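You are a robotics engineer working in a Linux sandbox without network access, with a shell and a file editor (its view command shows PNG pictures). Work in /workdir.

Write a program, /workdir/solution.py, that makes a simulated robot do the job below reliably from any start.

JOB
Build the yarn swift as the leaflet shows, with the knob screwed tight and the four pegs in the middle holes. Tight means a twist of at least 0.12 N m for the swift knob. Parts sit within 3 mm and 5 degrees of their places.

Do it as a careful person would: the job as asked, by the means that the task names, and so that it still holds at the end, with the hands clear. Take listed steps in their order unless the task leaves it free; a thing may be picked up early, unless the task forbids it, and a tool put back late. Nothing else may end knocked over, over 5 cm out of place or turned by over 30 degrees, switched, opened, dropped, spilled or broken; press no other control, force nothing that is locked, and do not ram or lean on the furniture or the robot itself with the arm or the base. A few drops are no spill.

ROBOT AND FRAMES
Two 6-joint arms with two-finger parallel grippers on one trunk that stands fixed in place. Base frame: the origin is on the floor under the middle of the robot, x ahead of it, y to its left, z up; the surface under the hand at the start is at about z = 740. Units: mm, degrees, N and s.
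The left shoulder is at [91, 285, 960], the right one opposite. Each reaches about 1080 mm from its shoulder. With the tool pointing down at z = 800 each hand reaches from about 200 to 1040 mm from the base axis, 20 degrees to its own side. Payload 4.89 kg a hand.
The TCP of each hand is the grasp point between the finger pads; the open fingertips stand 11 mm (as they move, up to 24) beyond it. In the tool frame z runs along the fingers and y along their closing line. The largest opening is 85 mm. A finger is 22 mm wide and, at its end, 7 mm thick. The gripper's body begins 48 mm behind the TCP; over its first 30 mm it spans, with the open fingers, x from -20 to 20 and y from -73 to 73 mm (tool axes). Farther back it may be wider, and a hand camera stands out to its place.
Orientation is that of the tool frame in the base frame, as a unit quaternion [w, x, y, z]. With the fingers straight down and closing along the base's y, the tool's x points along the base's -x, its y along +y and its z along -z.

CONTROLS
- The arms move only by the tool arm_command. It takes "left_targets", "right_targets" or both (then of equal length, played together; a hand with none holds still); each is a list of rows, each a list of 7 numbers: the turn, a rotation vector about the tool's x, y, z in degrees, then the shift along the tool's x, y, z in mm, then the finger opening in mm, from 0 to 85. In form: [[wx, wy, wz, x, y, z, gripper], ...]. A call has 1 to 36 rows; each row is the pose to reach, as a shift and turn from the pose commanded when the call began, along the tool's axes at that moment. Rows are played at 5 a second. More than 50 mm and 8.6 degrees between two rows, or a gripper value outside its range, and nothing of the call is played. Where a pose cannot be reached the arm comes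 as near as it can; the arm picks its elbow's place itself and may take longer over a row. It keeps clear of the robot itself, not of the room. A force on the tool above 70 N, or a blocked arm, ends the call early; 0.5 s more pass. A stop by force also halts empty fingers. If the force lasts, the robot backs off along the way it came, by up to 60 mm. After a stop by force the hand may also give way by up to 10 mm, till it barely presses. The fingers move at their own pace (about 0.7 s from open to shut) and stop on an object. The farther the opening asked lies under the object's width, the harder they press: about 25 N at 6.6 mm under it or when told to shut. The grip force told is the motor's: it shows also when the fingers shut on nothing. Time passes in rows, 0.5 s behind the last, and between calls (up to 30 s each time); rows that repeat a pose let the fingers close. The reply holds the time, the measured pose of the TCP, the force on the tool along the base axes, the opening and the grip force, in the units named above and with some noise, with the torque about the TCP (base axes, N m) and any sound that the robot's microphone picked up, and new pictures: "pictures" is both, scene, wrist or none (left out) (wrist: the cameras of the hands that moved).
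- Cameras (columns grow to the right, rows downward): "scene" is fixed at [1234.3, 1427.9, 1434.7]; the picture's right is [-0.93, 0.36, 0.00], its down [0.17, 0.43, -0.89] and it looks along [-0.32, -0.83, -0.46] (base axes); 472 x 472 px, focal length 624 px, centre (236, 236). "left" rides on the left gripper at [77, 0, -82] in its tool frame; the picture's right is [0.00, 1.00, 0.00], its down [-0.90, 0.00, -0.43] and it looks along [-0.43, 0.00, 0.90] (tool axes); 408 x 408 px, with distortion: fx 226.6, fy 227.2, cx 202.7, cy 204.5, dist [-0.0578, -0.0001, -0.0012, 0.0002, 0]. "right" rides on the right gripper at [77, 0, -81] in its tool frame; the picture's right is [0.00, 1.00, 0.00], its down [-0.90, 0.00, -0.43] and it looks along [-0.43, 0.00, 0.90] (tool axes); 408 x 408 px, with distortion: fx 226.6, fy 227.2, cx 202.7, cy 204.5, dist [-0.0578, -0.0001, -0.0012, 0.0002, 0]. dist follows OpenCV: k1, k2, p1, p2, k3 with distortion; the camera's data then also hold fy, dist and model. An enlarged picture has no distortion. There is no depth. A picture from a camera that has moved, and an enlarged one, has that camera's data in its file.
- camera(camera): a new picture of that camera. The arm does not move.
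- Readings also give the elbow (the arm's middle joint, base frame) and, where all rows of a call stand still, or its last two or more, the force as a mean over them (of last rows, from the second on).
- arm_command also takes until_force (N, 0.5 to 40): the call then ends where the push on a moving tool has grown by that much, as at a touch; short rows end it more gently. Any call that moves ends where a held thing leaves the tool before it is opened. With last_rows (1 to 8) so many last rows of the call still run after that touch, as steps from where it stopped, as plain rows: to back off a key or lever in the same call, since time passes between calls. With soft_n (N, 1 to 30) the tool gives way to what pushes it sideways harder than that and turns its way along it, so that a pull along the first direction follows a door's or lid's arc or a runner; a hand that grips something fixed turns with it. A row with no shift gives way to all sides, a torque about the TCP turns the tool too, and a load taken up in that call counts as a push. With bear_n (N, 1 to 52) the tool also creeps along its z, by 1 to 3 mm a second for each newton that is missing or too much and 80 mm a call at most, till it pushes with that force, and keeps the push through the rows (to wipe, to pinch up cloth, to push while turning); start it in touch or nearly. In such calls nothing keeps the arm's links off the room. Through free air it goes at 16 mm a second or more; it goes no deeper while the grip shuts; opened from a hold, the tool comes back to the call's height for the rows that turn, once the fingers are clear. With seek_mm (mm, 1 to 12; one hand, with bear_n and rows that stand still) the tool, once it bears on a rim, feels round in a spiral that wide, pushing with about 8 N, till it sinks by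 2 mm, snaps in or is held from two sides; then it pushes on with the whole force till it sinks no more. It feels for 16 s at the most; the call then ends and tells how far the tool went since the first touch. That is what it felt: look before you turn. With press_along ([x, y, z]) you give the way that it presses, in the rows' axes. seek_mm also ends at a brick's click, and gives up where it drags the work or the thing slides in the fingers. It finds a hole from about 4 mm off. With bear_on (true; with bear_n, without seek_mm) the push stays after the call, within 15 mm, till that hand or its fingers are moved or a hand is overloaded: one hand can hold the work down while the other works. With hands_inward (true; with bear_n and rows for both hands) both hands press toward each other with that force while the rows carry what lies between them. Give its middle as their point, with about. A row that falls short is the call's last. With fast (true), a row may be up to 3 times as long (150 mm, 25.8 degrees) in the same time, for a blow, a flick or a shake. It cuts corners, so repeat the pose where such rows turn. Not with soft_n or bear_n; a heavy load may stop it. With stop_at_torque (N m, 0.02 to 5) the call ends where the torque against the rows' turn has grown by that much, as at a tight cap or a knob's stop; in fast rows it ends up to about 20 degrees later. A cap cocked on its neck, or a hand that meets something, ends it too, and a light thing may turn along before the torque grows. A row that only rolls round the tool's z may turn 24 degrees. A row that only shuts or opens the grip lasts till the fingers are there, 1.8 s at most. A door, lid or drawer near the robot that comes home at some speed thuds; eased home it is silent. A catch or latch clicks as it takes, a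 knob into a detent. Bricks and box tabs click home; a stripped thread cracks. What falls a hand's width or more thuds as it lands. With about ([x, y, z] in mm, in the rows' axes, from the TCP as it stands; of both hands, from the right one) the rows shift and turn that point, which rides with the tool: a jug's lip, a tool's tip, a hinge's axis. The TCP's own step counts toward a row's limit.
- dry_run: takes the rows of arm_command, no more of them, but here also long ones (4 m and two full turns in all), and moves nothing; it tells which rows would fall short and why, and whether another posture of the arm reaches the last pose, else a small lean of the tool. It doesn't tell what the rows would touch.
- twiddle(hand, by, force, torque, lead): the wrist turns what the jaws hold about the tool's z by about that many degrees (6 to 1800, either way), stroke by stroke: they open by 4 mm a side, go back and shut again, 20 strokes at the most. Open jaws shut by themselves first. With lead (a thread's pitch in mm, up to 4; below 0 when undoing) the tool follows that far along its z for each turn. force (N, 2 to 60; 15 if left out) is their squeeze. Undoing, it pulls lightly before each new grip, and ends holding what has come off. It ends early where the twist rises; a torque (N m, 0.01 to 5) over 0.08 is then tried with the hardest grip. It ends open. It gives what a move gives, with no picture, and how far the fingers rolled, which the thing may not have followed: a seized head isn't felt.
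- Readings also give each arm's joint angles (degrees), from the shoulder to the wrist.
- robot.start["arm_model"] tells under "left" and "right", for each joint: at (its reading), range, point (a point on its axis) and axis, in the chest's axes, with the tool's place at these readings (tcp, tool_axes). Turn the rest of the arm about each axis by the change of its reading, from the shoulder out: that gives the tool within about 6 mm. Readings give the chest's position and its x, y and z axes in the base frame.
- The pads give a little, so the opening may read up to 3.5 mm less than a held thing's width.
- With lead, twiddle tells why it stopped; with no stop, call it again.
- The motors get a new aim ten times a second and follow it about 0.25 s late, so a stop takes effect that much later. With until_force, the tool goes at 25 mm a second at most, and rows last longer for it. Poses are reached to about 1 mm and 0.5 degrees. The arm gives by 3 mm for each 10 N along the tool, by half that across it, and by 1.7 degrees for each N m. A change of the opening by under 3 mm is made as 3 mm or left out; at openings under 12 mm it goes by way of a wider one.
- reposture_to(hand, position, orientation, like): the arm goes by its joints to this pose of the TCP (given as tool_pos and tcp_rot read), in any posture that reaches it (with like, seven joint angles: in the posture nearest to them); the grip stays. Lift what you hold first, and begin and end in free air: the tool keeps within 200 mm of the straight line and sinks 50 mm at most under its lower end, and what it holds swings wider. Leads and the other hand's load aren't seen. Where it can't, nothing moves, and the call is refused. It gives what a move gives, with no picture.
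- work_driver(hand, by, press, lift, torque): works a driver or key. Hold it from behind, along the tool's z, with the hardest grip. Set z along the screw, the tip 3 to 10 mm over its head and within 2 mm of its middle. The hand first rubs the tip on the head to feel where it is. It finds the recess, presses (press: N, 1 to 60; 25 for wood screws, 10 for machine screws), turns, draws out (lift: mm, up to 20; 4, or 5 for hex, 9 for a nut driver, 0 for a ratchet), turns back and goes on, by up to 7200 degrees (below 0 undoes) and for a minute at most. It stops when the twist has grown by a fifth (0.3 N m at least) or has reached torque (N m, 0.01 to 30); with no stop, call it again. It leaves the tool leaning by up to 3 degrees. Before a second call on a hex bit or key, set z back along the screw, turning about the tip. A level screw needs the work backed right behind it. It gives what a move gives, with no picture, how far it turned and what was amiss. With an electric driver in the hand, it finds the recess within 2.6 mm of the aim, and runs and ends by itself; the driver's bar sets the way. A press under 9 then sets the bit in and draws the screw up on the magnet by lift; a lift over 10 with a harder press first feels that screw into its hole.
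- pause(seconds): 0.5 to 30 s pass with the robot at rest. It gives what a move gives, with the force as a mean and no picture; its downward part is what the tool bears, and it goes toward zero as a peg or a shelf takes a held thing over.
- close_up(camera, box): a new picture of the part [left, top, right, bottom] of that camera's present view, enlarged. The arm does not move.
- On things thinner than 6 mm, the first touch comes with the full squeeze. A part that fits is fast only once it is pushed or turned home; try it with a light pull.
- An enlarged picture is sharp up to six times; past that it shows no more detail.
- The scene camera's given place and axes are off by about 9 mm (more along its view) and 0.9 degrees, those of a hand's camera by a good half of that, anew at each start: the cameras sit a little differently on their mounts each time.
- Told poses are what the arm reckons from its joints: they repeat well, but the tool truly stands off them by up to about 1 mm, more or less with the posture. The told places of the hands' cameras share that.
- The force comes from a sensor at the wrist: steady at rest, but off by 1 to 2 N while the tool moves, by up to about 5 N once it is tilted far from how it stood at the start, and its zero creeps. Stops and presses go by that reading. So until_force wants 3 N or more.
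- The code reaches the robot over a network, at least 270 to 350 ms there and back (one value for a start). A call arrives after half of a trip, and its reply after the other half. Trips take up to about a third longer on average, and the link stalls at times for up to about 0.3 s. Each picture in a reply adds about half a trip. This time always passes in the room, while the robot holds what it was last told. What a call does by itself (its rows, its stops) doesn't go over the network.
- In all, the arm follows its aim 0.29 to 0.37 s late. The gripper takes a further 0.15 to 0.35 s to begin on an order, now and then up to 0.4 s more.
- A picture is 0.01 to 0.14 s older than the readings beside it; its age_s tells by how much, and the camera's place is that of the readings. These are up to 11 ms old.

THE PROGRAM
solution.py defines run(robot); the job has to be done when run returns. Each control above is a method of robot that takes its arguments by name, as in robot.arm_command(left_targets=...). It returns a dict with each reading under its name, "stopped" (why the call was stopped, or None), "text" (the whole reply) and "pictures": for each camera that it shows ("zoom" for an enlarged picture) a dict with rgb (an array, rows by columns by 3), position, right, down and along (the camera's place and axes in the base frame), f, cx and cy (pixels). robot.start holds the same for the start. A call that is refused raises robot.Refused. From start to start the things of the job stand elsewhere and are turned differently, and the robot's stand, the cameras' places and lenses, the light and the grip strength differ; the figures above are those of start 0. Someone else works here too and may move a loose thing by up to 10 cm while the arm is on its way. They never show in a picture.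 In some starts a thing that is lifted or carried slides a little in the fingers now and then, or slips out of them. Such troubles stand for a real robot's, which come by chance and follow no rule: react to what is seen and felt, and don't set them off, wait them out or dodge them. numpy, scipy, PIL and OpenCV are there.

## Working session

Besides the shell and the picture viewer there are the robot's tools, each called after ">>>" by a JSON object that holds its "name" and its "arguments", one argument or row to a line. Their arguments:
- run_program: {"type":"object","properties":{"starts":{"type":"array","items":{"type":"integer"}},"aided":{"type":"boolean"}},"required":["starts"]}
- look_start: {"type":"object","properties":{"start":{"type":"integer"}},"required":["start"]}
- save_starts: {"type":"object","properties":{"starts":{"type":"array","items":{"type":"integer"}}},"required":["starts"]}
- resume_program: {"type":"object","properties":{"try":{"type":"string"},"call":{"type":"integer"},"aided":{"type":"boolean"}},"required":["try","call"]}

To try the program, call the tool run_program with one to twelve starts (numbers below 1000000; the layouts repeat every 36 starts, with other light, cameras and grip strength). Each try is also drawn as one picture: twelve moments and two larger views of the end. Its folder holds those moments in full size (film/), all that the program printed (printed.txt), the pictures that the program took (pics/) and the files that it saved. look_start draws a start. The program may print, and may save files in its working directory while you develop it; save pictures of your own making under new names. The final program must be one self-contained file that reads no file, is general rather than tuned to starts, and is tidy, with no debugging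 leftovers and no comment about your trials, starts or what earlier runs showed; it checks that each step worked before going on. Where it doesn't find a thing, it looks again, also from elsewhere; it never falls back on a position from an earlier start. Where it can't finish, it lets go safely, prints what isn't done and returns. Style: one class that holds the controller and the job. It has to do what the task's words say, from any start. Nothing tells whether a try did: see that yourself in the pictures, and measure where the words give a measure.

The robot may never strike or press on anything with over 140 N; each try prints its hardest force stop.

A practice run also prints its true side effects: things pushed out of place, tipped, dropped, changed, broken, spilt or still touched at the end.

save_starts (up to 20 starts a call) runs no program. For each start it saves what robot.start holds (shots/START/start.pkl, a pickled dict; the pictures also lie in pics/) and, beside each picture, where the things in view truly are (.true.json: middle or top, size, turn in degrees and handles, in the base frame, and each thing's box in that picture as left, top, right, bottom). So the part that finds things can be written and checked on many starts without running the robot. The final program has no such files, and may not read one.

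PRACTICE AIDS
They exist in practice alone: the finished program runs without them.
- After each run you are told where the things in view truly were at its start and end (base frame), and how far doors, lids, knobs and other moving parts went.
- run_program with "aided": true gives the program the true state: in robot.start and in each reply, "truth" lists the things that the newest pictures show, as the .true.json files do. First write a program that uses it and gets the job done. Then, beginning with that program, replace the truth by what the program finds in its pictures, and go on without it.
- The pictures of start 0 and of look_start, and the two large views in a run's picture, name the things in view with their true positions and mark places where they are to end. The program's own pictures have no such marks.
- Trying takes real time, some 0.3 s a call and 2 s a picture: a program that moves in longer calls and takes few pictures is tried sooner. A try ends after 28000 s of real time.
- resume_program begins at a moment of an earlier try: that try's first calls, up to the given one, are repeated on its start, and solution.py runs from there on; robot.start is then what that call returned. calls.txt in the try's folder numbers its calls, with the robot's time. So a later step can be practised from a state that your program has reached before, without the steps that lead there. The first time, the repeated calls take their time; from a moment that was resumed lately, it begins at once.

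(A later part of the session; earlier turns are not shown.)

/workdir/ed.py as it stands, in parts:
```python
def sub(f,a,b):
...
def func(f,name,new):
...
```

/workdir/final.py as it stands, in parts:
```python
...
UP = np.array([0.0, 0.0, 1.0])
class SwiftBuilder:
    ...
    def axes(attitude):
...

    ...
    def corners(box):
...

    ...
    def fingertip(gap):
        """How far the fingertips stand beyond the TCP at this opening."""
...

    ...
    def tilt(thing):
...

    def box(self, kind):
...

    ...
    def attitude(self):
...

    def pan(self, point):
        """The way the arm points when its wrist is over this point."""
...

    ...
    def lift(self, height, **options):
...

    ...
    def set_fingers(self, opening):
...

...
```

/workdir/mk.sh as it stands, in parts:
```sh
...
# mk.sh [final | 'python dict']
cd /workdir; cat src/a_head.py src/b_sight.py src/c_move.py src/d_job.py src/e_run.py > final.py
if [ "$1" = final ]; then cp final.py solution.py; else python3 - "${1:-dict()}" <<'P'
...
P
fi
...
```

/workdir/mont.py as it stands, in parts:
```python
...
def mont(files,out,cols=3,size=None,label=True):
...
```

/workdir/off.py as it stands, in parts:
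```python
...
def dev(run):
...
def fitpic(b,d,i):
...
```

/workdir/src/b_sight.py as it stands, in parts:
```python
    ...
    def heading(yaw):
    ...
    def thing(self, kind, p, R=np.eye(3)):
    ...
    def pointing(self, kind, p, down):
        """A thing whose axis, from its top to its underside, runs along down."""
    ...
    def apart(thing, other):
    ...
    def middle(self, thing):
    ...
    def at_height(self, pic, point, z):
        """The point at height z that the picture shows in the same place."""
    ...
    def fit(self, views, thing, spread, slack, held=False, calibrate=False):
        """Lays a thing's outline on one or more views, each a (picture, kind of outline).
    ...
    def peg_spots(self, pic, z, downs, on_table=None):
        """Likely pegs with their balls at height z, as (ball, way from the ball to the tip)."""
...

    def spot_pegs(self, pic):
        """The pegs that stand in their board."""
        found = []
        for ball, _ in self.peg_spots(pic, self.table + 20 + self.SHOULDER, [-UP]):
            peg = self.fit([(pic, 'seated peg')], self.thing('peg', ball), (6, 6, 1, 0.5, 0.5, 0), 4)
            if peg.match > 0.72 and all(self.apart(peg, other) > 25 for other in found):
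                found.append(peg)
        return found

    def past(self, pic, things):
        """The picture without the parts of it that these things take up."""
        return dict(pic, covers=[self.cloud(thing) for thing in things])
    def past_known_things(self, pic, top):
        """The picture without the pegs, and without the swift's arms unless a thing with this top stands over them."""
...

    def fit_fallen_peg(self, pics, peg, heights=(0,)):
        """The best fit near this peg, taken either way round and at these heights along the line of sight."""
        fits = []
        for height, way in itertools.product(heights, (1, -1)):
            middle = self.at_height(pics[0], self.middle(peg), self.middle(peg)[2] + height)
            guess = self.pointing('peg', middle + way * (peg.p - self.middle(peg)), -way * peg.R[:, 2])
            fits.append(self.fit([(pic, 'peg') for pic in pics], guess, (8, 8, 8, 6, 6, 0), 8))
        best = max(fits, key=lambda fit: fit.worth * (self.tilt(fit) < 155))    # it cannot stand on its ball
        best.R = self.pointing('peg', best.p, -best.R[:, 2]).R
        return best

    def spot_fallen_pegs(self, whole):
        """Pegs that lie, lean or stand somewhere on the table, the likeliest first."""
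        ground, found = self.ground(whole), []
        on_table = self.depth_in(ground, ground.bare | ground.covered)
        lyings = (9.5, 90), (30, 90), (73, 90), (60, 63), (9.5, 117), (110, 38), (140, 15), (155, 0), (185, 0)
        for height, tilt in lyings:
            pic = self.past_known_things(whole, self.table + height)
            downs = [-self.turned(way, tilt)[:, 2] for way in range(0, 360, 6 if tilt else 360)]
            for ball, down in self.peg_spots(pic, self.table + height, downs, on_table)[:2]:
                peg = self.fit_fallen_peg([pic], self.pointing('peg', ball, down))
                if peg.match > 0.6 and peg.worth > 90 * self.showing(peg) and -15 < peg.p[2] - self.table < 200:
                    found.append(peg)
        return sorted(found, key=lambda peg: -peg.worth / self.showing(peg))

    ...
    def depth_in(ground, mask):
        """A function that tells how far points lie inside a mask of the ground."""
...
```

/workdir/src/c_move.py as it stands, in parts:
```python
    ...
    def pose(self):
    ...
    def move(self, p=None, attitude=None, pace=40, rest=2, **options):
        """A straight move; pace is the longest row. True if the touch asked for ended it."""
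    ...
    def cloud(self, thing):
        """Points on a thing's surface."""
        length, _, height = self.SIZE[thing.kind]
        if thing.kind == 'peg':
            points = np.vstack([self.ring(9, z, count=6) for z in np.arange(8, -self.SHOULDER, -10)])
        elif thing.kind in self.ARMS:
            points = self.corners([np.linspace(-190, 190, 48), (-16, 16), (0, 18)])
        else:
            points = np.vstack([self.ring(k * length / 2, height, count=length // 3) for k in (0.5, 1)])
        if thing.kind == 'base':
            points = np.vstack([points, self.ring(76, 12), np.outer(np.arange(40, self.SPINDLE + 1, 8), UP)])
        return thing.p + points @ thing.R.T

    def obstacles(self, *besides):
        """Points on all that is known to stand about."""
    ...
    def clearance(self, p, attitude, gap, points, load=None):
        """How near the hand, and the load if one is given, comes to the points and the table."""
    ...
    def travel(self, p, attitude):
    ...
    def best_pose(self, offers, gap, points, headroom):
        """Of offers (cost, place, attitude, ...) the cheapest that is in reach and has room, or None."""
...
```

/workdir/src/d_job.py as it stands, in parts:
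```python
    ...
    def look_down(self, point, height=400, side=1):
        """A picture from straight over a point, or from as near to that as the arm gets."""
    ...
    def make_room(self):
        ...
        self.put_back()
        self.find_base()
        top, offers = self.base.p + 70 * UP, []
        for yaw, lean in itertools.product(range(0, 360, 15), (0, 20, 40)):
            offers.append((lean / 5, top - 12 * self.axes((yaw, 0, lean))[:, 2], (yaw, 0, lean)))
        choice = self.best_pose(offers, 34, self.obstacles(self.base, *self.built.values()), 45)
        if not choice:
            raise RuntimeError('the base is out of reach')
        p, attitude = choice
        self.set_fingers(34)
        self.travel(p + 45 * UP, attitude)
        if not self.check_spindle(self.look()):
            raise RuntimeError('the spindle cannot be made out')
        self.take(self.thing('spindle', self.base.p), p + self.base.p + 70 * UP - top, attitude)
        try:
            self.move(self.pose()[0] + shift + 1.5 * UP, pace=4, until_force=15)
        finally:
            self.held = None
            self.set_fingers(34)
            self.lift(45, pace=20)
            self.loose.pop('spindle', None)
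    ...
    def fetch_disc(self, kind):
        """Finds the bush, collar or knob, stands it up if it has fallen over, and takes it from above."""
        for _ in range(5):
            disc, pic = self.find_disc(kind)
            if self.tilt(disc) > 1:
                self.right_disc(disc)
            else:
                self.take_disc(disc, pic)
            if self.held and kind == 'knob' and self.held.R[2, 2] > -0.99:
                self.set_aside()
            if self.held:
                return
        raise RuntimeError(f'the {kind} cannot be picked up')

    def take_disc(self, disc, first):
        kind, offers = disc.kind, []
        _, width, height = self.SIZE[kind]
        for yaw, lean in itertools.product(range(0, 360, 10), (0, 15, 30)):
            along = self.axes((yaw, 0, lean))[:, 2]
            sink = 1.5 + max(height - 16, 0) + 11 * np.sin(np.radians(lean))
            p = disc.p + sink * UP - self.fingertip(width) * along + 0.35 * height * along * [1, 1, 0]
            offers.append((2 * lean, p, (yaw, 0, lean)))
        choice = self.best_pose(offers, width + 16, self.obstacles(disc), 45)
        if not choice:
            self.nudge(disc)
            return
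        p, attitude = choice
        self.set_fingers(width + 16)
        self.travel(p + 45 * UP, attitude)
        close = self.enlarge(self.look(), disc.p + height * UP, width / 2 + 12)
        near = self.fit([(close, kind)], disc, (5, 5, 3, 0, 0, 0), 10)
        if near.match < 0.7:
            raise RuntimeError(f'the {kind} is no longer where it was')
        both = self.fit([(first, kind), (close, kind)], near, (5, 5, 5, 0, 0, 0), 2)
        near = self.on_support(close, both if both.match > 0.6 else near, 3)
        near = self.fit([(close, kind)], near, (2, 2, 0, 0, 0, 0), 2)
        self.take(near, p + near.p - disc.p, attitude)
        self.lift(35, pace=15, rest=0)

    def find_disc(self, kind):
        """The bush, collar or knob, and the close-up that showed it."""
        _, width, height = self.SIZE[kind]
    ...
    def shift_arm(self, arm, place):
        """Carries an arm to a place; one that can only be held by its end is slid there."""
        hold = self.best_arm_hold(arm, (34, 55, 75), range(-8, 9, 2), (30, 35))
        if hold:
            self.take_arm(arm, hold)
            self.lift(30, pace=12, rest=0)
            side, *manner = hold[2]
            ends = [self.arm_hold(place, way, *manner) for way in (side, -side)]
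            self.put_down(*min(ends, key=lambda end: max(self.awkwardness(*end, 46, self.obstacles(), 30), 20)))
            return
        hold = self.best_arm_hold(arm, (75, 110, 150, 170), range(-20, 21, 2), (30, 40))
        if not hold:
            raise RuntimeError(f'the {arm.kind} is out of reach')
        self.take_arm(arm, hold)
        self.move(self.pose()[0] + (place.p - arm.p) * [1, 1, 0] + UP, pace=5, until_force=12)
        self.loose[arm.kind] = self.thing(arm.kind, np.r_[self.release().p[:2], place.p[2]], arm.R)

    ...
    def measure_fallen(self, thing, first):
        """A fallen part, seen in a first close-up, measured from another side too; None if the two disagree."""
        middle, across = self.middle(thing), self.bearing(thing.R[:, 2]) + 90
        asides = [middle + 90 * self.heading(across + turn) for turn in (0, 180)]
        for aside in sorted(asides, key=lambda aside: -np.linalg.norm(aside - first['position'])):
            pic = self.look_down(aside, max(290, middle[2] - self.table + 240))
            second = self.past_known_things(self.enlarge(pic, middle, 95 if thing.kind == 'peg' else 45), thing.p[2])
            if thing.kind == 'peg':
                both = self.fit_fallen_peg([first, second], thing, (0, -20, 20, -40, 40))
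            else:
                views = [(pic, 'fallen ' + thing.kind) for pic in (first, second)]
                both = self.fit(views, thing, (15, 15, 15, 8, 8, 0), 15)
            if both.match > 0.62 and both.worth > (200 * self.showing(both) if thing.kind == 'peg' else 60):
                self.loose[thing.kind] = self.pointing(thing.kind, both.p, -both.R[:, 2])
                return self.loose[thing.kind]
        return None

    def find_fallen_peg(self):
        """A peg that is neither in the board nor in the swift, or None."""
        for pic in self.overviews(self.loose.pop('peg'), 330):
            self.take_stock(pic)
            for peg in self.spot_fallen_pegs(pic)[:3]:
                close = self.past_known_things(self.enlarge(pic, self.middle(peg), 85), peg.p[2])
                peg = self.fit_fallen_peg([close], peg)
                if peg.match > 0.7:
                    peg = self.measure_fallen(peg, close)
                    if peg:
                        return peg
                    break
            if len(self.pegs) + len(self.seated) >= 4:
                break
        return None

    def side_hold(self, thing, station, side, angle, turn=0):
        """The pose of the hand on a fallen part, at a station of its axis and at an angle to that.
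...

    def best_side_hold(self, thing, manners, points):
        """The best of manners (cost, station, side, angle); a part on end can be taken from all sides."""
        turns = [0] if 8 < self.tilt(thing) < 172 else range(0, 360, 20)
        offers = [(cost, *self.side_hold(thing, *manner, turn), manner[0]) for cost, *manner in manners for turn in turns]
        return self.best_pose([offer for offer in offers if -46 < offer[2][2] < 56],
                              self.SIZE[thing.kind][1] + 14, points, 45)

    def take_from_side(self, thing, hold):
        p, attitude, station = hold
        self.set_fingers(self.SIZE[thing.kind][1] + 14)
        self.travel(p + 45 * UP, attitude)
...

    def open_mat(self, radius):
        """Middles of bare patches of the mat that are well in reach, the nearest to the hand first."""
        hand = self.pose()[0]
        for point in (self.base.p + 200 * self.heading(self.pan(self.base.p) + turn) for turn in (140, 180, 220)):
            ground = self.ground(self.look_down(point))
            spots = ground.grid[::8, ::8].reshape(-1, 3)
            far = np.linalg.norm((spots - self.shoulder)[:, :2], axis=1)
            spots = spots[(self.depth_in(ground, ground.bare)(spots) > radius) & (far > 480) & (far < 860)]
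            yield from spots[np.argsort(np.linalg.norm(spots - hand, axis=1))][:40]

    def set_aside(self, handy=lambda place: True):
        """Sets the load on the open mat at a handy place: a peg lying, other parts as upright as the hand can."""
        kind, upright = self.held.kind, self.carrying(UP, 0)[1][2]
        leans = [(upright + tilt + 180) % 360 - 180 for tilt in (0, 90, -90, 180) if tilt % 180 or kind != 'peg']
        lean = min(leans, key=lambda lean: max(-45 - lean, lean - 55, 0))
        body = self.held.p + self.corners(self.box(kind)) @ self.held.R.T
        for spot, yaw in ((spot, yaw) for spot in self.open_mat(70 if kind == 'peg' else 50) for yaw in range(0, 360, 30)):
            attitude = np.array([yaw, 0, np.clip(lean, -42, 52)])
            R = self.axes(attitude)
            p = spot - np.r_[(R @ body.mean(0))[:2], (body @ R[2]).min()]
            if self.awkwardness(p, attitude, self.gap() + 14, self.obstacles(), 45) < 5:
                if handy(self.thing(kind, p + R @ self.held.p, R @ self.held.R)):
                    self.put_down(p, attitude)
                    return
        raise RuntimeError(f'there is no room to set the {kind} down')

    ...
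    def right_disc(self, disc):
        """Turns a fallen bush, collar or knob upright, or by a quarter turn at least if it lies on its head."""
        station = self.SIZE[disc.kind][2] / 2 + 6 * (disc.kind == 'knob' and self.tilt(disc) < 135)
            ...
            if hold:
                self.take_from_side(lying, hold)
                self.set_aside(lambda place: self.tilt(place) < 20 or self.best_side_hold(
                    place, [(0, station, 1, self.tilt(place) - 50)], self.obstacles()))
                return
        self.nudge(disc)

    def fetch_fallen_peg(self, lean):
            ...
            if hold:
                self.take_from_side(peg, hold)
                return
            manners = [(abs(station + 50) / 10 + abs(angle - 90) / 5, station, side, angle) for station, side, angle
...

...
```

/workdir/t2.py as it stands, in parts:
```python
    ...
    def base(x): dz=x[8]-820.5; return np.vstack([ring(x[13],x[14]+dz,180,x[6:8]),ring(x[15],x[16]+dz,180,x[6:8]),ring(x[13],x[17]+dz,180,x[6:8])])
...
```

View /workdir/tmp/a.png

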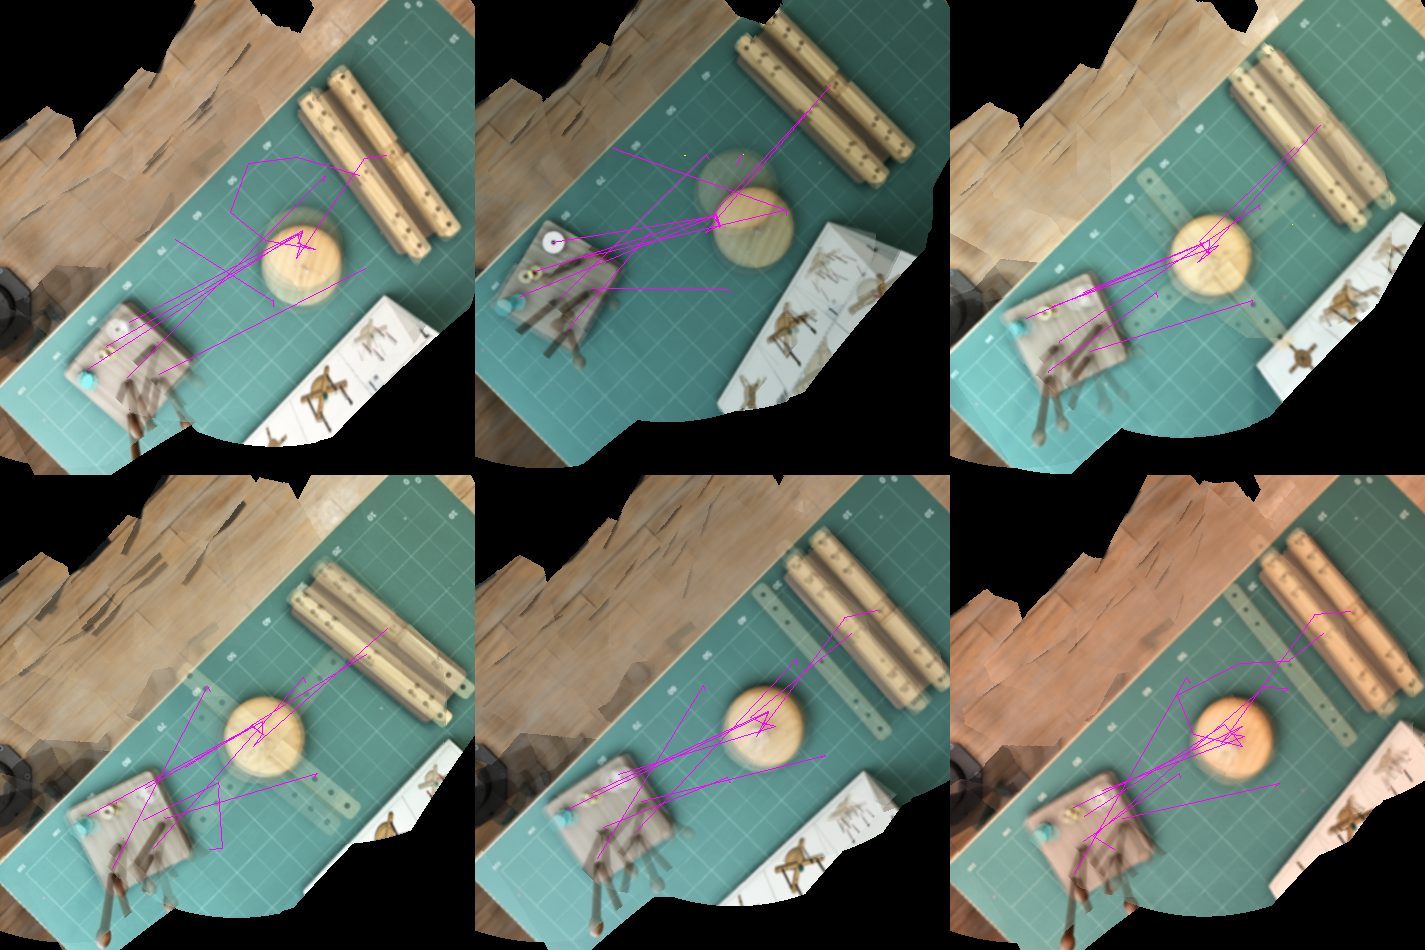

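```bash
cd /workdir; export OMP_NUM_THREADS=1 OPENBLAS_NUM_THREADS=1; cat > t25.py <<'E'
from off import *
ims=[]
for run,t in (('036_start42',1160),('036_start49',910)):
    b,d=dev(run)
    i=[i for i,f in enumerate(d['fits']) if f['who']=='fetch_peg' and d['pics'][f['views'][0][0]]['t']>t][0]
    f=d['fits'][i]; print(f['thing'].p.round(),f['match'])
    j=[j for j in range(i) if d['fits'][j]['who']=='spot_pegs' and np.allclose(d['fits'][j]['res'].p,f['thing'].p)][-1]
    print(d['fits'][j]['match'])
    ims+=fitpic(b,d,j)+fitpic(b,d,i)
ps=[p for p in d['pics'] if 690<p['t']<730 and 'fallen' in p['who']+'' or (690<p['t']<712 and 'find_f' in p['who'])]
print([(p['id'],p['t'],p['who'][:28]) for p in ps])
for i,f in enumerate(d['fits']):
    if len(f['views'])==2 and 700<d['pics'][f['views'][1][0]]['t']<712 and f['match']>0.45: print(i,f['views'],f['res'].p.round(),round(b.tilt(f['res'])),round(f['match'],2))
ims+=[p['rgb'] for p in ps[:8]]
mont([cv2.resize(i,(408,408)) for i in ims],'tmp/a.png',4)
E
python3 t25.py
```

```text
[261. 119. 865.] 0.18562874251497005
0.746268656716418
[768. 192. 867.] 0.25903614457831325
0.8873239436619719
[(111, 694.3, 'look_down<overviews<find_fal'), (112, 699.7, 'look_down<overviews<find_fal'), (113, 699.7, 'find_fallen_peg<fetch_fallen'), (114, 706.3, 'look_down<measure_fallen<fin'), (115, 706.3, 'measure_fallen<find_fallen_p'), (116, 710.6, 'look_down<measure_fallen<fin'), (117, 710.6, 'measure_fallen<find_fallen_p'), (118, 716.6, 'look_down<overviews<find_fal'), (119, 723.6, 'look_down<overviews<find_fal'), (120, 723.6, 'find_fallen_peg<fetch_fallen'), (121, 723.6, 'find_fallen_peg<fetch_fallen')]
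714 [(113, 'peg'), (115, 'peg')] [786. 407. 740.] 83 0.47
```

View /workdir/tmp/a.png

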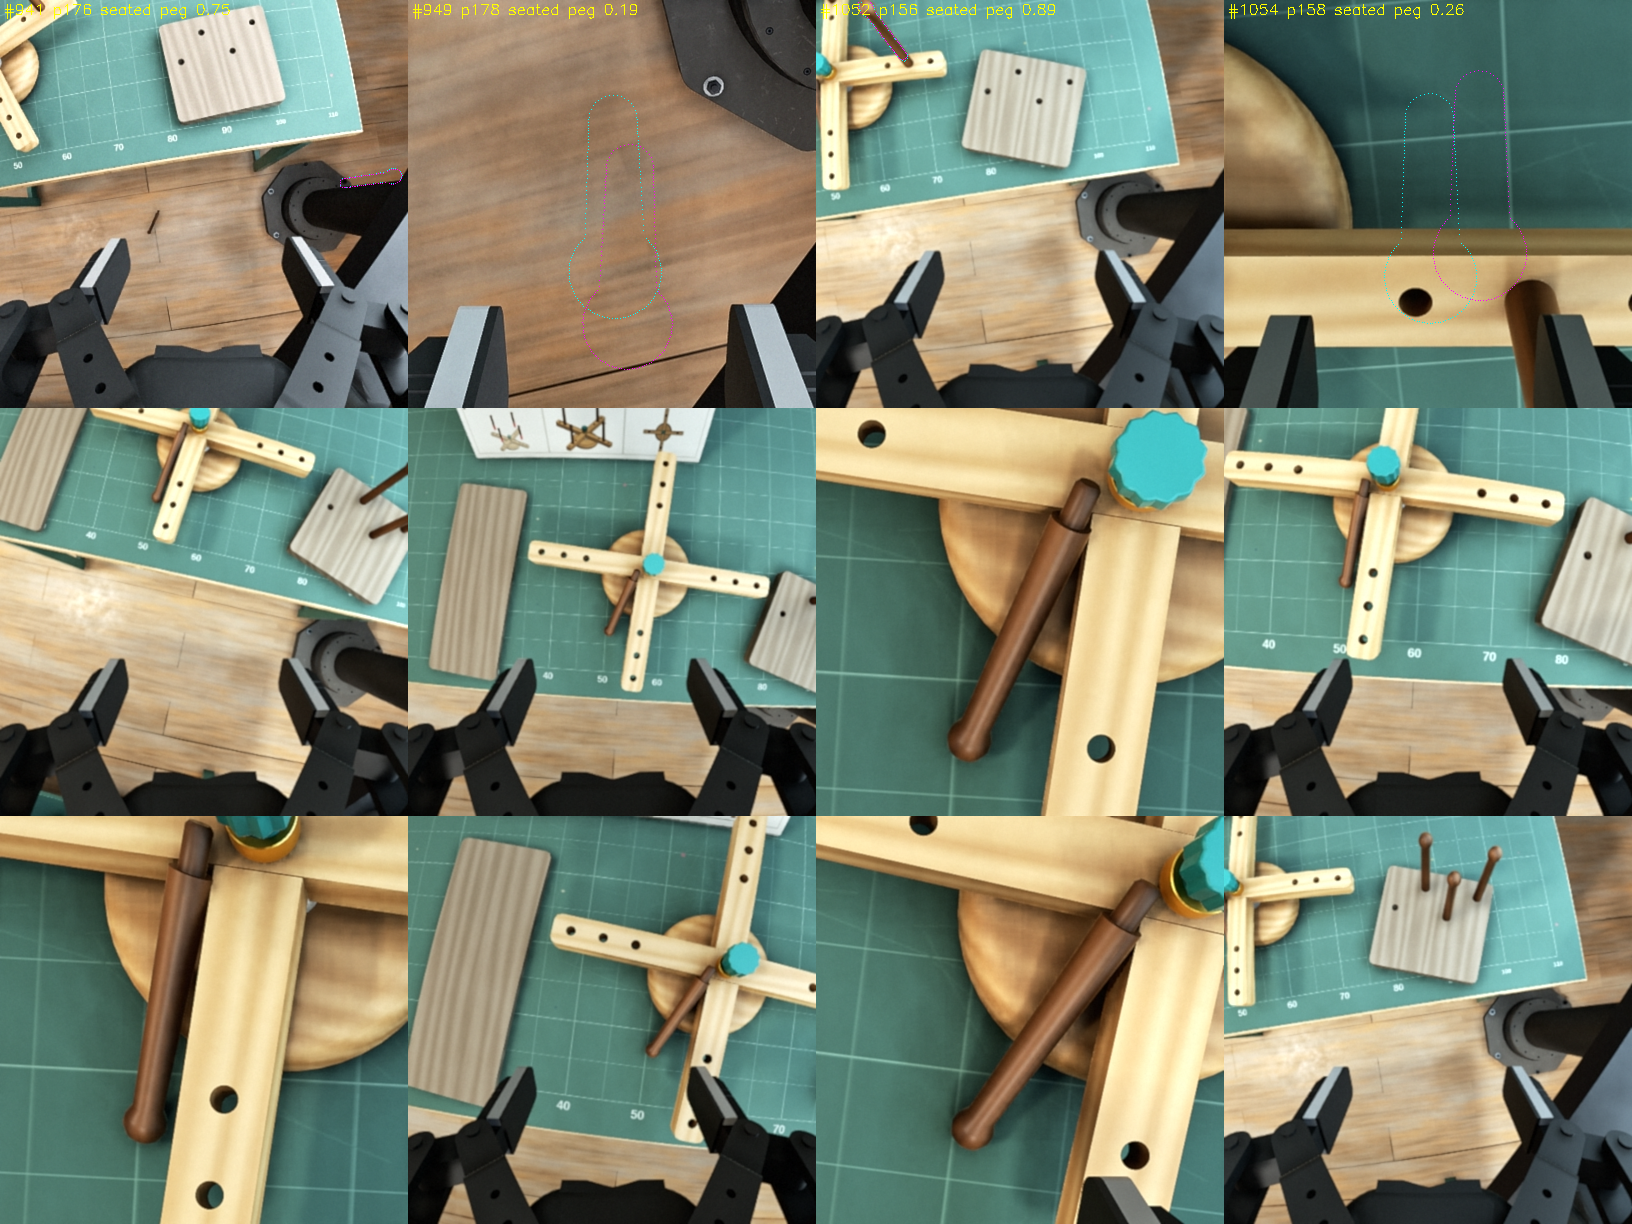

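```bash
cd /workdir; export OMP_NUM_THREADS=1 OPENBLAS_NUM_THREADS=1; cat > e8.py <<'E'
from ed import *
func('b_sight.py','fit_fallen_peg','''
    def fit_fallen_peg(self, pic, peg):
        """The best fit near this peg, taken either way round; but it cannot stand on its ball."""
        guesses = peg, self.pointing('peg', 2 * self.middle(peg) - peg.p, peg.R[:, 2])
        fits = [self.fit([(pic, 'peg')], guess, (8, 8, 8, 6, 6, 0), 8) for guess in guesses]
        return max(fits, key=lambda fit: fit.worth * (self.tilt(fit) < 155))

    def range_peg(self, first, second, peg):
        """The best fit in two pictures, of all the heights and slopes at which the first may show this peg."""
        ends = np.array([peg.p, peg.p - self.TIP * peg.R[:, 2]])
        guesses = [peg]
        for heights in itertools.product(range(7, 200, 15), range(5, 120, 15)):
            ball, tip = self.at_height(first, ends, self.table + np.array(heights)[:, None])
            if abs(np.linalg.norm(tip - ball) - self.TIP) < 7:
                guesses.append(self.pointing('peg', ball, tip - ball))
        fits = [self.fit([(first, 'peg'), (second, 'peg')], guess, (8, 8, 8, 6, 6, 0), 8) for guess in guesses]
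        return max(fits, key=lambda fit: fit.worth)
''')
sub('b_sight.py',"peg = self.fit_fallen_peg([pic], self.pointing('peg', ball, down))","peg = self.fit_fallen_peg(pic, self.pointing('peg', ball, down))")
sub('d_job.py',"both = self.fit_fallen_peg([first, second], thing, (0, -20, 20, -40, 40))","both = self.range_peg(first, second, thing)")
sub('d_job.py',"peg = self.fit_fallen_peg([close], peg)","peg = self.fit_fallen_peg(close, peg)")
func('b_sight.py','spot_pegs','''
    def spot_pegs(self, pic):
        """The pegs that stand in their board."""
        ground, pic, found = self.ground(pic), self.past(pic, self.seated.values()), []
        off_table = self.depth_in(ground, ~(ground.bare | ground.covered))
        for ball, _ in self.peg_spots(pic, self.table + 20 + self.SHOULDER, [-UP]):
            peg = self.fit([(pic, 'seated peg')], self.thing('peg', ball), (6, 6, 1, 0.5, 0.5, 0), 4)
            if peg.match > 0.72 and off_table(peg.p) < 60 and all(self.apart(peg, other) > 25 for other in found):
                found.append(peg)
        return found
''')
# the mat is looked over with an empty hand
func('d_job.py','open_mat','''
    def open_mat(self, thing):
        """Middles of bare patches of the mat that are well in reach, the nearest to a thing first."""
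        found = []
        for turn in (130, 230):
            ground = self.ground(self.look_down(self.base.p + 180 * self.heading(self.pan(self.base.p) + turn)))
            spots = ground.grid[::8, ::8].reshape(-1, 3)
            far = np.linalg.norm((spots - self.shoulder)[:, :2], axis=1)
            room = self.depth_in(ground, ground.bare)(spots)
            found += list(spots[(room > (70 if thing.kind == 'peg' else 50)) & (far > 480) & (far < 900)])
        return sorted(found, key=lambda spot: np.linalg.norm(spot - thing.p))[:100]
''')
sub('d_job.py','''    def set_aside(self, handy=lambda place: True):
        """Sets the load on the open mat at a handy place: a peg lying, other parts as upright as the hand can."""
''','''    def set_aside(self, spots, handy=lambda place: True):
        """Sets the load down at a handy one of these spots: a peg lying, other parts as upright as the hand can."""
''')
sub('d_job.py',"for spot, yaw in ((spot, yaw) for spot in self.open_mat(70 if kind == 'peg' else 50) for yaw in range(0, 360, 30)):","for spot, yaw in itertools.product(spots, range(0, 360, 30)):")
sub('d_job.py','''                self.take_from_side(lying, hold)
                self.set_aside(lambda place:''','''                spots = self.open_mat(disc)
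                self.take_from_side(lying, hold)
                self.set_aside(spots, lambda place:''')
sub('d_job.py','''                self.take_from_side(peg, hold)
                self.set_aside(lambda place:''','''                spots = self.open_mat(peg)
                self.take_from_side(peg, hold)
                self.set_aside(spots, lambda place:''')
sub('d_job.py','''            if self.held and kind == 'knob' and self.held.R[2, 2] > -0.99:
                self.set_aside()
''','')
sub('d_job.py','''        p, attitude = choice
        self.set_fingers(width + 16)
''','''        p, attitude = choice
        aslant = kind == 'knob' and attitude[2] > 0    # the knob can be turned only if it is held square
        spots = self.open_mat(disc) if aslant else None
        self.set_fingers(width + 16)
''')
sub('d_job.py','''        self.lift(35, pace=15, rest=0)
''','''        self.lift(35, pace=15, rest=0)
        if aslant:
            self.set_aside(spots)
''')
E
python3 e8.py; ./mk.sh; cat > t25.py <<'E'
from off import *
import time
b,d=dev('036_start49')
s=[s for s in d['snaps'] if s['t']>625][0]; b.__dict__.update(s['state']); print(s['t'])
P=d['pics']
th=b.spot_fallen_pegs(P[112])[0]; first=b.past_known_things(P[113],th.p[2]); th=b.fit_fallen_peg(first,th); print(th.p.round(),b.tilt(th),th.match)
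for k in (115,117):
    t=time.time(); r=b.range_peg(first,b.past_known_things(P[k],th.p[2]),th); print(r.p.round(),round(b.tilt(r)),r.match,r.worth,b.middle(r).round(),time.time()-t)
s=[s for s in d['snaps'] if s['t']>900][0]; b.__dict__.update(s['state']); print([p.p.round() for p in b.spot_pegs(P[156])])
# board pegs: old against new over many runs
import glob
miss=tot=0
for run in ('036_start48','036_start50','036_start51','036_start52','034_start43','034_start47'):
    b,d=dev(run); seen={}
    for f in d['fits']:
        if f['who']=='spot_pegs' and f['match']>0.72: seen.setdefault(f['views'][0][0],[]).append(f['res'])
    for pid,pegs in seen.items():
        g=b.ground(d['pics'][pid]); off=b.depth_in(g,~(g.bare|g.covered))
        for p in pegs:
            tot+=1
            if off(p.p)>25: print(run,pid,d['pics'][pid]['who'][:40],p.p.round(),off(p.p))
print(tot)
E
python3 t25.py
```

```text
1852 final.py
630.3
[787. 405. 760.] 109.68906650008184 0.7164179104477612
[786. 406. 749.] 123 0.7692307692307693 268.795793716685 [806. 363. 780.] 4.286771535873413
[786. 406. 749.] 123 0.8257575757575758 286.82025647206285 [805. 363. 779.] 4.328029632568359
[]
248
```

```bash
cd /workdir; ./mk.sh "dict(resume=('036_start49', 630), last=6)"
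```

```text
snap 6 True 630.3 ['247 630.3 s arm_command\n'] 247
1852 final.py
```

>>> {"name": "resume_program", "arguments": {
  "try": "036_start49",
  "call": 247
}}

```text
start 49: the program ran to its end; ended at 1312 s after 324 calls; force stops 0; side effects: none; picture: runs/037_start49/film.png
truly, at the start (base frame, mm): swift base middle [817.0, 294.0, 780.0], turned -142.0 degrees; nylon bush middle [566.0, 216.0, 767.0], turned -155.0 degrees; swift arm middle [1041.0, 549.0, 758.0], turned -51.0 degrees; swift arm middle [988.0, 506.0, 758.0], turned -51.0 degrees; brass collar middle [506.0, 188.0, 764.0], turned -155.0 degrees; swift peg middle [602.0, 156.0, 810.0], turned -155.0 degrees; swift peg middle [580.0, 96.0, 810.0], turned -155.0 degrees; swift peg middle [519.0, 117.0, 810.0], turned -155.0 degrees; swift peg middle [497.0, 56.0, 810.0], turned -155.0 degrees; swift knob middle [452.0, 162.0, 771.0], turned -155.0 degrees; swift peg board middle [533.0, 140.0, 750.0], turned -155.0 degrees
truly, at the end (base frame, mm): swift base middle [817.0, 294.0, 780.0], turned -143.0 degrees; nylon bush middle [817.0, 294.0, 779.0], turned -155.0 degrees; swift arm middle [817.0, 293.0, 795.0], turned -51.0 degrees; swift arm middle [817.0, 293.0, 795.0], turned -141.0 degrees; brass collar middle [817.0, 293.0, 808.0], turned 175.0 degrees; swift peg middle [805.0, 364.0, 779.0], turned 72.0 degrees; swift peg middle [580.0, 96.0, 810.0], turned -155.0 degrees; swift peg middle [519.0, 117.0, 810.0], turned -155.0 degrees; swift peg middle [497.0, 56.0, 810.0], turned -155.0 degrees; swift knob middle [817.0, 294.0, 825.0], turned 118.0 degrees; swift peg board middle [533.0, 140.0, 750.0], turned -155.0 degrees
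peg 1 in a middle hole: the fingers met something beside the peg
peg 1 in a middle hole: the hand cannot get at the peg
peg 1 in a middle hole: the hand cannot get at the peg
peg 1 in a middle hole: the hand cannot get at the peg
peg 1 in a middle hole: the hand cannot get at the peg
peg 1 in a middle hole: the hand cannot get at the peg
peg 1 in a middle hole: the hand cannot get at the peg
peg 1 in a middle hole: the hand cannot get at the peg
not done: peg 1 in a middle hole; peg 2 in a middle hole; peg 3 in a middle hole; peg 4 in a middle hole
```

```bash
cd /workdir; grep -v "fit_fallen_peg\|range_peg\|peg_stands" runs/037_start49/dev.txt | sed -e 's/  */ /g' -e 's/, /,/g' | grep -B9 -m1 '!!!!' | cut -c1-170
```

```text
 701.6 cmd travel<look_down<overviews [775.2,409.5,1034.2] [138. -0. 25.] g 85.1 F [0.1,-0.2,0.4] 
 707.9 cmd travel<look_down<measure_fallen [657.9,381.6,923.7] [138. 0. 25.] g 85.1 F [-0.3,-0.4,0.1] 
 713.9 cmd travel<look_down<open_mat [602.3,491.1,1034.1] [148. -0. 25.] g 85.1 F [0.3,-1.1,0.3] 
 717.1 cmd travel<look_down<open_mat [641.3,250.5,1034.6] [124. -0. 25.] g 85.1 F [-0.6,0.2,-0.7] 
 720.1 cmd set_fingers<take_from_side<fetch_fallen_peg [641.3,250.6,1034.7] [124. -0. 25.] g 32.9 F [-0.6,0.2,-0.8] 
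 722.9 cmd travel<take_from_side<fetch_fallen_peg [811.4,347.4,858.0] [114. 0. 53.] g 32.9 F [-3.8,-0.8,-0.9] 
 722.9 fit#226 take_from_side [(26,'peg')] m0.74 n1 [785.6 406.8 750.2] d [ 1. -0.2 0.3] [-0. -0.4 0. ]
 725.0 cmd settle<take<take [811.2,348.7,858.1] [114. 0. 53.] g 32.9 F [-3.8,-0.5,-0.1] 
 727.8 cmd take<take<take_from_side [811.8,348.9,826.1] [114. 0. 53.] g 32.9 F [-2.8,-0.9,1.3] {'until_force': 5} TOUCH 
 727.8 !!!!! RuntimeError('the fingers met something beside the peg')
```

```bash
cd /workdir; export OMP_NUM_THREADS=1 OPENBLAS_NUM_THREADS=1; cat > e8.py <<'E'
from ed import *
func('d_job.py','best_side_hold','''
    def best_side_hold(self, thing, manners, points):
        """The best of manners (cost, station, side, angle); a part on end can be taken from all sides."""
        gap, offers = self.SIZE[thing.kind][1] + 14, []
        for (cost, *manner), turn in itertools.product(manners, [0] if 8 < self.tilt(thing) < 172 else range(0, 360, 20)):
            p, attitude = self.side_hold(thing, *manner, turn)
            if -46 < attitude[2] < 56 and all(self.clearance(p + k * UP, attitude, gap, points) > 3 for k in (12, 27)):
                offers.append((cost, p, attitude, manner[0]))
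        return self.best_pose(offers, gap, points, 45)
''')
func('d_job.py','nudge','''
    def pushes(self, thing, body, on_table):
        """Offers for pushing this piece of a thing toward more room: (cost, start, attitude, end)."""
        others, own = self.obstacles(thing), self.cloud(thing)
        centre = np.r_[body.mean(0)[:2], body[:, 2].min()]
        beside = others[(others[:, 2] > centre[2] + 3) & (others[:, 2] < centre[2] + 130), :2]
        for push in map(self.heading, range(0, 360, 20)):
            start, end = centre - (((centre - body) @ push).max() + 14) * push, centre + 25 * push
            rooms = [np.linalg.norm(beside - (centre + k * push)[:2], axis=1).min(initial=70) for k in (0, 20, 50)]
            if rooms[1] < rooms[0] - 2 or on_table(centre + 50 * push) <= min(on_table(centre), 60):
                continue
            for attitude in itertools.product(range(0, 360, 30), [0], (0, 20, 40, -20)):
                R = self.axes(attitude)
                tips = (3 + 11 * abs(R[2, 0])) * UP - self.fingertip(0) * R[:, 2]
                way = [start + 25 * UP, start + 12 * UP, *np.linspace(start, end, 4)]
                if self.clearance(start + tips, attitude, 0, own) > 0:
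                    if all(self.clearance(q + tips, attitude, 0, others) > 2 for q in way):
                        cost = 200 + abs(attitude[2]) / 5 + rooms[0] - 2 * rooms[2] - 15 * abs(R[:, 1] @ push)
                        yield cost, start + tips, attitude, end + tips

    def nudge(self, thing):
        """Pushes a part that the fingers cannot get round toward more room, with their shut tips."""
        ground = self.ground(self.look_down(thing.p))
        on_table = self.depth_in(ground, ground.bare | ground.covered)
        x, y, z = self.box(thing.kind)
        pieces = [(x, y, z)]
        if thing.kind == 'peg':
            pieces = [(x, y, (top - 16, top)) for top in (8, -50, -105)]
        elif thing.kind in self.ARMS:
            pieces = [((end - 20, end + 20), y, z) for end in (-170, 170)]
        offers = [offer for piece in pieces
                  for offer in self.pushes(thing, thing.p + self.corners(piece) @ thing.R.T, on_table)]
        choice = self.best_pose(offers, 0, self.obstacles(thing), 45)
        if not choice:
            raise RuntimeError(f'the hand cannot get at the {thing.kind}')
        p, attitude, end = choice
        self.set_fingers(0)
        self.travel(p + 45 * UP, attitude)
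        if self.move(p, attitude, pace=5, until_force=4):
            self.lift(2)
        self.move(self.pose()[0] + end - p, pace=3, until_force=6)
        self.lift(45, pace=6, until_force=10)
''')
sub('d_job.py','''        if not hold:
            raise RuntimeError(f'the {arm.kind} is out of reach')
''','''        if not hold:
            self.nudge(arm)
            return
''')
sub('c_move.py',"points = self.corners([np.linspace(-190, 190, 48), (-16, 16), (0, 18)])","points = self.corners([np.linspace(-190, 190, 48), (-16, 0, 16), (0, 18)])")
E
python3 e8.py; ./mk.sh "dict(resume=('036_start49', 630), last=6)"
```

```text
snap 6 True 630.3 ['247 630.3 s arm_command\n'] 247
1867 final.py
```

>>> {"name": "resume_program", "arguments": {
  "try": "036_start49",
  "call": 247
}}

```text
start 49: the program ran to its end; ended at 987 s after 140 calls; force stops 0; side effects: none; picture: runs/038_start49/film.png
truly, at the start (base frame, mm): swift base middle [817.0, 294.0, 780.0], turned -142.0 degrees; nylon bush middle [566.0, 216.0, 767.0], turned -155.0 degrees; swift arm middle [1041.0, 549.0, 758.0], turned -51.0 degrees; swift arm middle [988.0, 506.0, 758.0], turned -51.0 degrees; brass collar middle [506.0, 188.0, 764.0], turned -155.0 degrees; swift peg middle [602.0, 156.0, 810.0], turned -155.0 degrees; swift peg middle [580.0, 96.0, 810.0], turned -155.0 degrees; swift peg middle [519.0, 117.0, 810.0], turned -155.0 degrees; swift peg middle [497.0, 56.0, 810.0], turned -155.0 degrees; swift knob middle [452.0, 162.0, 771.0], turned -155.0 degrees; swift peg board middle [533.0, 140.0, 750.0], turned -155.0 degrees
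truly, at the end (base frame, mm): swift base middle [817.0, 294.0, 780.0], turned -143.0 degrees; nylon bush middle [817.0, 294.0, 779.0], turned -155.0 degrees; swift arm middle [817.0, 294.0, 795.0], turned -50.0 degrees; swift arm middle [817.0, 294.0, 795.0], turned -140.0 degrees; brass collar middle [817.0, 294.0, 808.0], turned 175.0 degrees; swift peg middle [833.0, 370.0, 778.0], turned 53.0 degrees; swift peg middle [904.0, 190.0, 853.0], turned 176.0 degrees; swift peg middle [519.0, 117.0, 810.0], turned -155.0 degrees; swift peg middle [497.0, 56.0, 810.0], turned -155.0 degrees; swift knob middle [817.0, 294.0, 825.0], turned 118.0 degrees; swift peg board middle [533.0, 140.0, 750.0], turned -155.0 degrees
The swift is built.
```

```bash
cd /workdir; grep -v "fit_fallen_peg\|range_peg\|peg_stands" runs/038_start49/dev.txt | sed -e 's/  */ /g' -e 's/, /,/g' | grep -v "overviews\|set_fingers" | sed -n 2,30p | cut -c1-140; cat > t25.py <<'E'
from off import *
b,d=dev('038_start49')
ps=[p for p in d['pics'] if 'fallen' in p['who'] and p['t']>730]
print([(p['id'],p['t'],p['who'][:22]) for p in ps])
for i,f in enumerate(d['fits']):
    if f['who'] in('fit_fallen_peg','range_peg') and d['pics'][f['views'][-1][0]]['t']>730 and f['match']>0.6: print(i,f['views'],f['res'].p.round(),round(b.tilt(f['res'])),round(f['match'],2))
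mont([cv2.resize(p['rgb'],(408,408)) for p in ps[:8]],'tmp/a.png',4)
E
python3 t25.py | cut -c1-900 | head -30
```

```text
 708.6 cmd travel<look_down<measure_fallen [656.8,382.9,924.6] [138. 0. 25.] g 85.1 F [0.5,-0.1,-0.1] 
 714.8 cmd travel<look_down<measure_fallen [816.0,450.2,924.4] [143. -0. 25.] g 85.1 F [-0.1,-0.6,0.8] 
 720.9 cmd travel<look_down<nudge [692.8,472.7,1033.4] [144. -0. 25.] g 85.1 F [0.1,-0.2,-0.4] 
 729.3 cmd travel<nudge<fetch_fallen_peg [765.6,409.4,840.4] [30. -0. 20.] g 0.0 F [-1.1,0.6,0.4] 
 730.9 cmd travel<nudge<fetch_fallen_peg [765.1,410.9,810.2] [30. -0. 20.] g 0.0 F [-0.4,1.1,0.5] 
 734.5 cmd nudge<fetch_fallen_peg<fit_peg [766.3,410.2,766.2] [30. -0. 20.] g 0.0 F [-1.0,0.9,3.5] {'until_force': 4} 
 736.3 cmd nudge<fetch_fallen_peg<fit_peg [773.5,410.0,766.3] [30. -0. 20.] g 0.0 F [0.7,-0.7,2.8] {'until_force': 6} TOUCH 
 739.7 cmd nudge<fetch_fallen_peg<fit_peg [772.8,409.6,809.9] [30. 0. 20.] g 0.0 F [-1.0,1.3,-0.2] {'until_force': 10} 
 792.8 cmd travel<look_down<measure_fallen [656.2,389.4,924.3] [138. 0. 25.] g 85.1 F [-0.2,-0.3,-0.2] 
 799.0 cmd travel<look_down<nudge [700.2,475.7,1033.3] [145. 0. 25.] g 85.1 F [-0.1,-1.6,-0.4] 
 807.4 cmd travel<nudge<fetch_fallen_peg [773.6,412.6,841.1] [30. -0. 20.] g 0.0 F [-0.6,0.8,0.5] 
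 809.0 cmd travel<nudge<fetch_fallen_peg [774.3,412.8,811.4] [30. 0. 20.] g 0.0 F [0.2,0.4,0.1] 
 812.4 cmd nudge<fetch_fallen_peg<fit_peg [773.7,413.9,766.9] [30. -0. 20.] g 0.0 F [-0.2,0.6,0.2] {'until_force': 4} 
 817.7 cmd nudge<fetch_fallen_peg<fit_peg [826.0,413.7,766.7] [30. -0. 20.] g 0.0 F [0.1,0.7,-0.3] {'until_force': 6} 
 821.1 cmd nudge<fetch_fallen_peg<fit_peg [826.0,413.9,811.6] [30. -0. 20.] g 0.0 F [0.1,1.1,-0.3] {'until_force': 10} 
 949.5 cmd travel<fetch_peg<fit_peg [580.4,95.0,917.3] [110. 0. -8.] g 38.5 F [0.9,0.1,0.4] 
 949.5 fit#914 fetch_peg [(65,'seated peg')] m0.99 n1 [580.4 95.7 865.7] d [ 0.3 -0.1 -0.4] [-0.2 0.2 -0. ]
 952.0 cmd settle<take<take [580.4,95.1,917.3] [110. 0. -8.] g 38.5 F [1.0,0.3,0.2] 
 955.6 cmd take<take<fetch_peg [581.1,95.2,871.2] [110. 0. -8.] g 38.5 F [1.4,-0.3,0.4] {'until_force': 5} 
 960.9 cmd fetch_peg<fit_peg<build [581.2,95.2,895.5] [110. 0. -8.] g 18.5 F [2.1,-0.5,0.0] {'until_force': 10} load [580.9 95.9 889.9] 
 962.1 cmd travel<aim_peg<fit_peg [581.1,95.4,925.6] [110. 0. -8.] g 18.5 F [2.5,-0.2,-0.5] load [580.8 96.1 920. ] 
 965.7 cmd travel<aim_peg<fit_peg [905.9,197.1,957.8] [80. 0. -9.] g 18.5 F [1.2,-0.1,0.5] load [906. 197.9 952.2] 
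 965.7 check_peg 66 True 1 m0.87 [ 0.1 -0. -0.1] [-0.6 0.4 0. ]
 965.7 fit#916 fit_built_arms [(66,'arm')] m1.00 n6 [817.7 293. 786.1] d [ 0.1 0.3 -0.7] [0. 0. 0.5]
 965.7 fit#917 fit_built_arms [(66,'arm')] m1.00 n2 [818.2 292.6 786.7] d [ 0.2 0.5 -0.2] [0. 0. 0.3]
 965.7 fit#918 aim_peg [(66,'peg'),(67,'peg')] m0.80 n2 [906.1 197.9 952.1] d [ 0. 0. -0.] [ 0.3 -0.7 -0. ]
 965.7 fit#919 aim_peg [(67,'arm')] m1.00 n3 [817.7 293. 786.7] d [-0. 0. -0.2] [ 0. 0. -0.]
 968.6 cmd settle<fit_peg<build [904.0,189.3,936.3] [80. -0. -9.] g 18.5 F [2.0,-0.4,0.1] load [904.3 190.1 930.6] 
 970.2 cmd settle<fit_peg<build [904.3,188.2,936.2] [80. -0. -9.] g 18.5 F [2.1,-0.6,0.3] load [904.6 189. 930.5] 
[(27, 748.2, 'look_down<overviews<fi'), (28, 748.2, 'find_fallen_peg<fetch_'), (29, 761.1, 'look_down<overviews<fi'), (30, 773.9, 'look_down<overviews<fi'), (31, 773.9, 'find_fallen_peg<fetch_'), (32, 780.9, 'look_down<overviews<fi'), (33, 786.5, 'look_down<overviews<fi'), (34, 786.5, 'find_fallen_peg<fetch_'), (35, 792.8, 'look_down<measure_fall'), (36, 792.8, 'measure_fallen<find_fa'), (37, 799.0, 'look_down<nudge<fetch_'), (38, 828.3, 'look_down<overviews<fi'), (39, 828.3, 'find_fallen_peg<fetch_'), (40, 841.7, 'look_down<overviews<fi'), (41, 841.7, 'find_fallen_peg<fetch_'), (42, 854.9, 'look_down<overviews<fi'), (43, 854.9, 'find_fallen_peg<fetch_'), (44, 861.8, 'look_down<overviews<fi'), (45, 868.0, 'look_down<overviews<fi'), (46, 868.0, 'find_fallen_peg<fetch_'), (47, 868.0, 'find_fallen_peg<fetch_'), (48, 868.0, 'find_fallen_peg<fetch_'), (49, 877.0, 'look_down<overviews<fi'), (5
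249 [(27, 'peg')] [796. 409. 742.] 86 0.65
250 [(27, 'peg')] [845. 302. 746.] 86 0.69
267 [(27, 'peg')] [780. 381. 846.] 34 0.72
270 [(27, 'peg')] [770. 258. 764.] 142 0.62
273 [(27, 'peg')] [801. 387. 885.] 15 0.69
277 [(27, 'peg')] [776. 371. 920.] 6 0.64
280 [(28, 'peg')] [796. 408. 734.] 90 0.62
285 [(29, 'peg')] [851. 308. 745.] 86 0.68
298 [(29, 'peg')] [779. 394. 799.] 62 0.64
299 [(29, 'peg')] [833. 310. 746.] 117 0.69
303 [(29, 'peg')] [822. 311. 799.] 65 0.7
306 [(29, 'peg')] [1002.  250.  856.] 37 0.68
311 [(29, 'peg')] [796. 366. 773.] 165 0.7
324 [(30, 'peg')] [795. 408. 748.] 90 0.66
330 [(30, 'peg')] [794. 416. 767.] 89 0.63
336 [(30, 'peg')] [792. 427. 796.] 63 0.7
338 [(30, 'peg')] [802. 404. 799.] 57 0.66
341 [(30, 'peg')] [792. 425. 793.] 63 0.65
343 [(30, 'peg')] [792. 428. 800.] 63 0.69
366 [(32, 'peg')] [787. 403. 746.] 89 0.83
367 [(32, 'peg')] [851. 310. 745.] 90 0.7
368 [(32, 'peg')] [825. 334. 766.] 90 0.7
369 [(32, 'peg')] [763. 423. 768.] 89 0.77
370 [(32, 'peg')] [774. 409. 765.] 89 0.78
371 [(32, 'peg')] [838. 317. 765.] 89 0.78
372 [(32, 'peg')] [816. 313. 811.] 92 0.77
373 [(32, 'peg')] [751. 410. 811.] 89 0.81
374 [(32, 'peg')] [799. 342. 811.] 91 0.69
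376 [(32, 'peg')] [759. 409. 796.] 68 0.66
```

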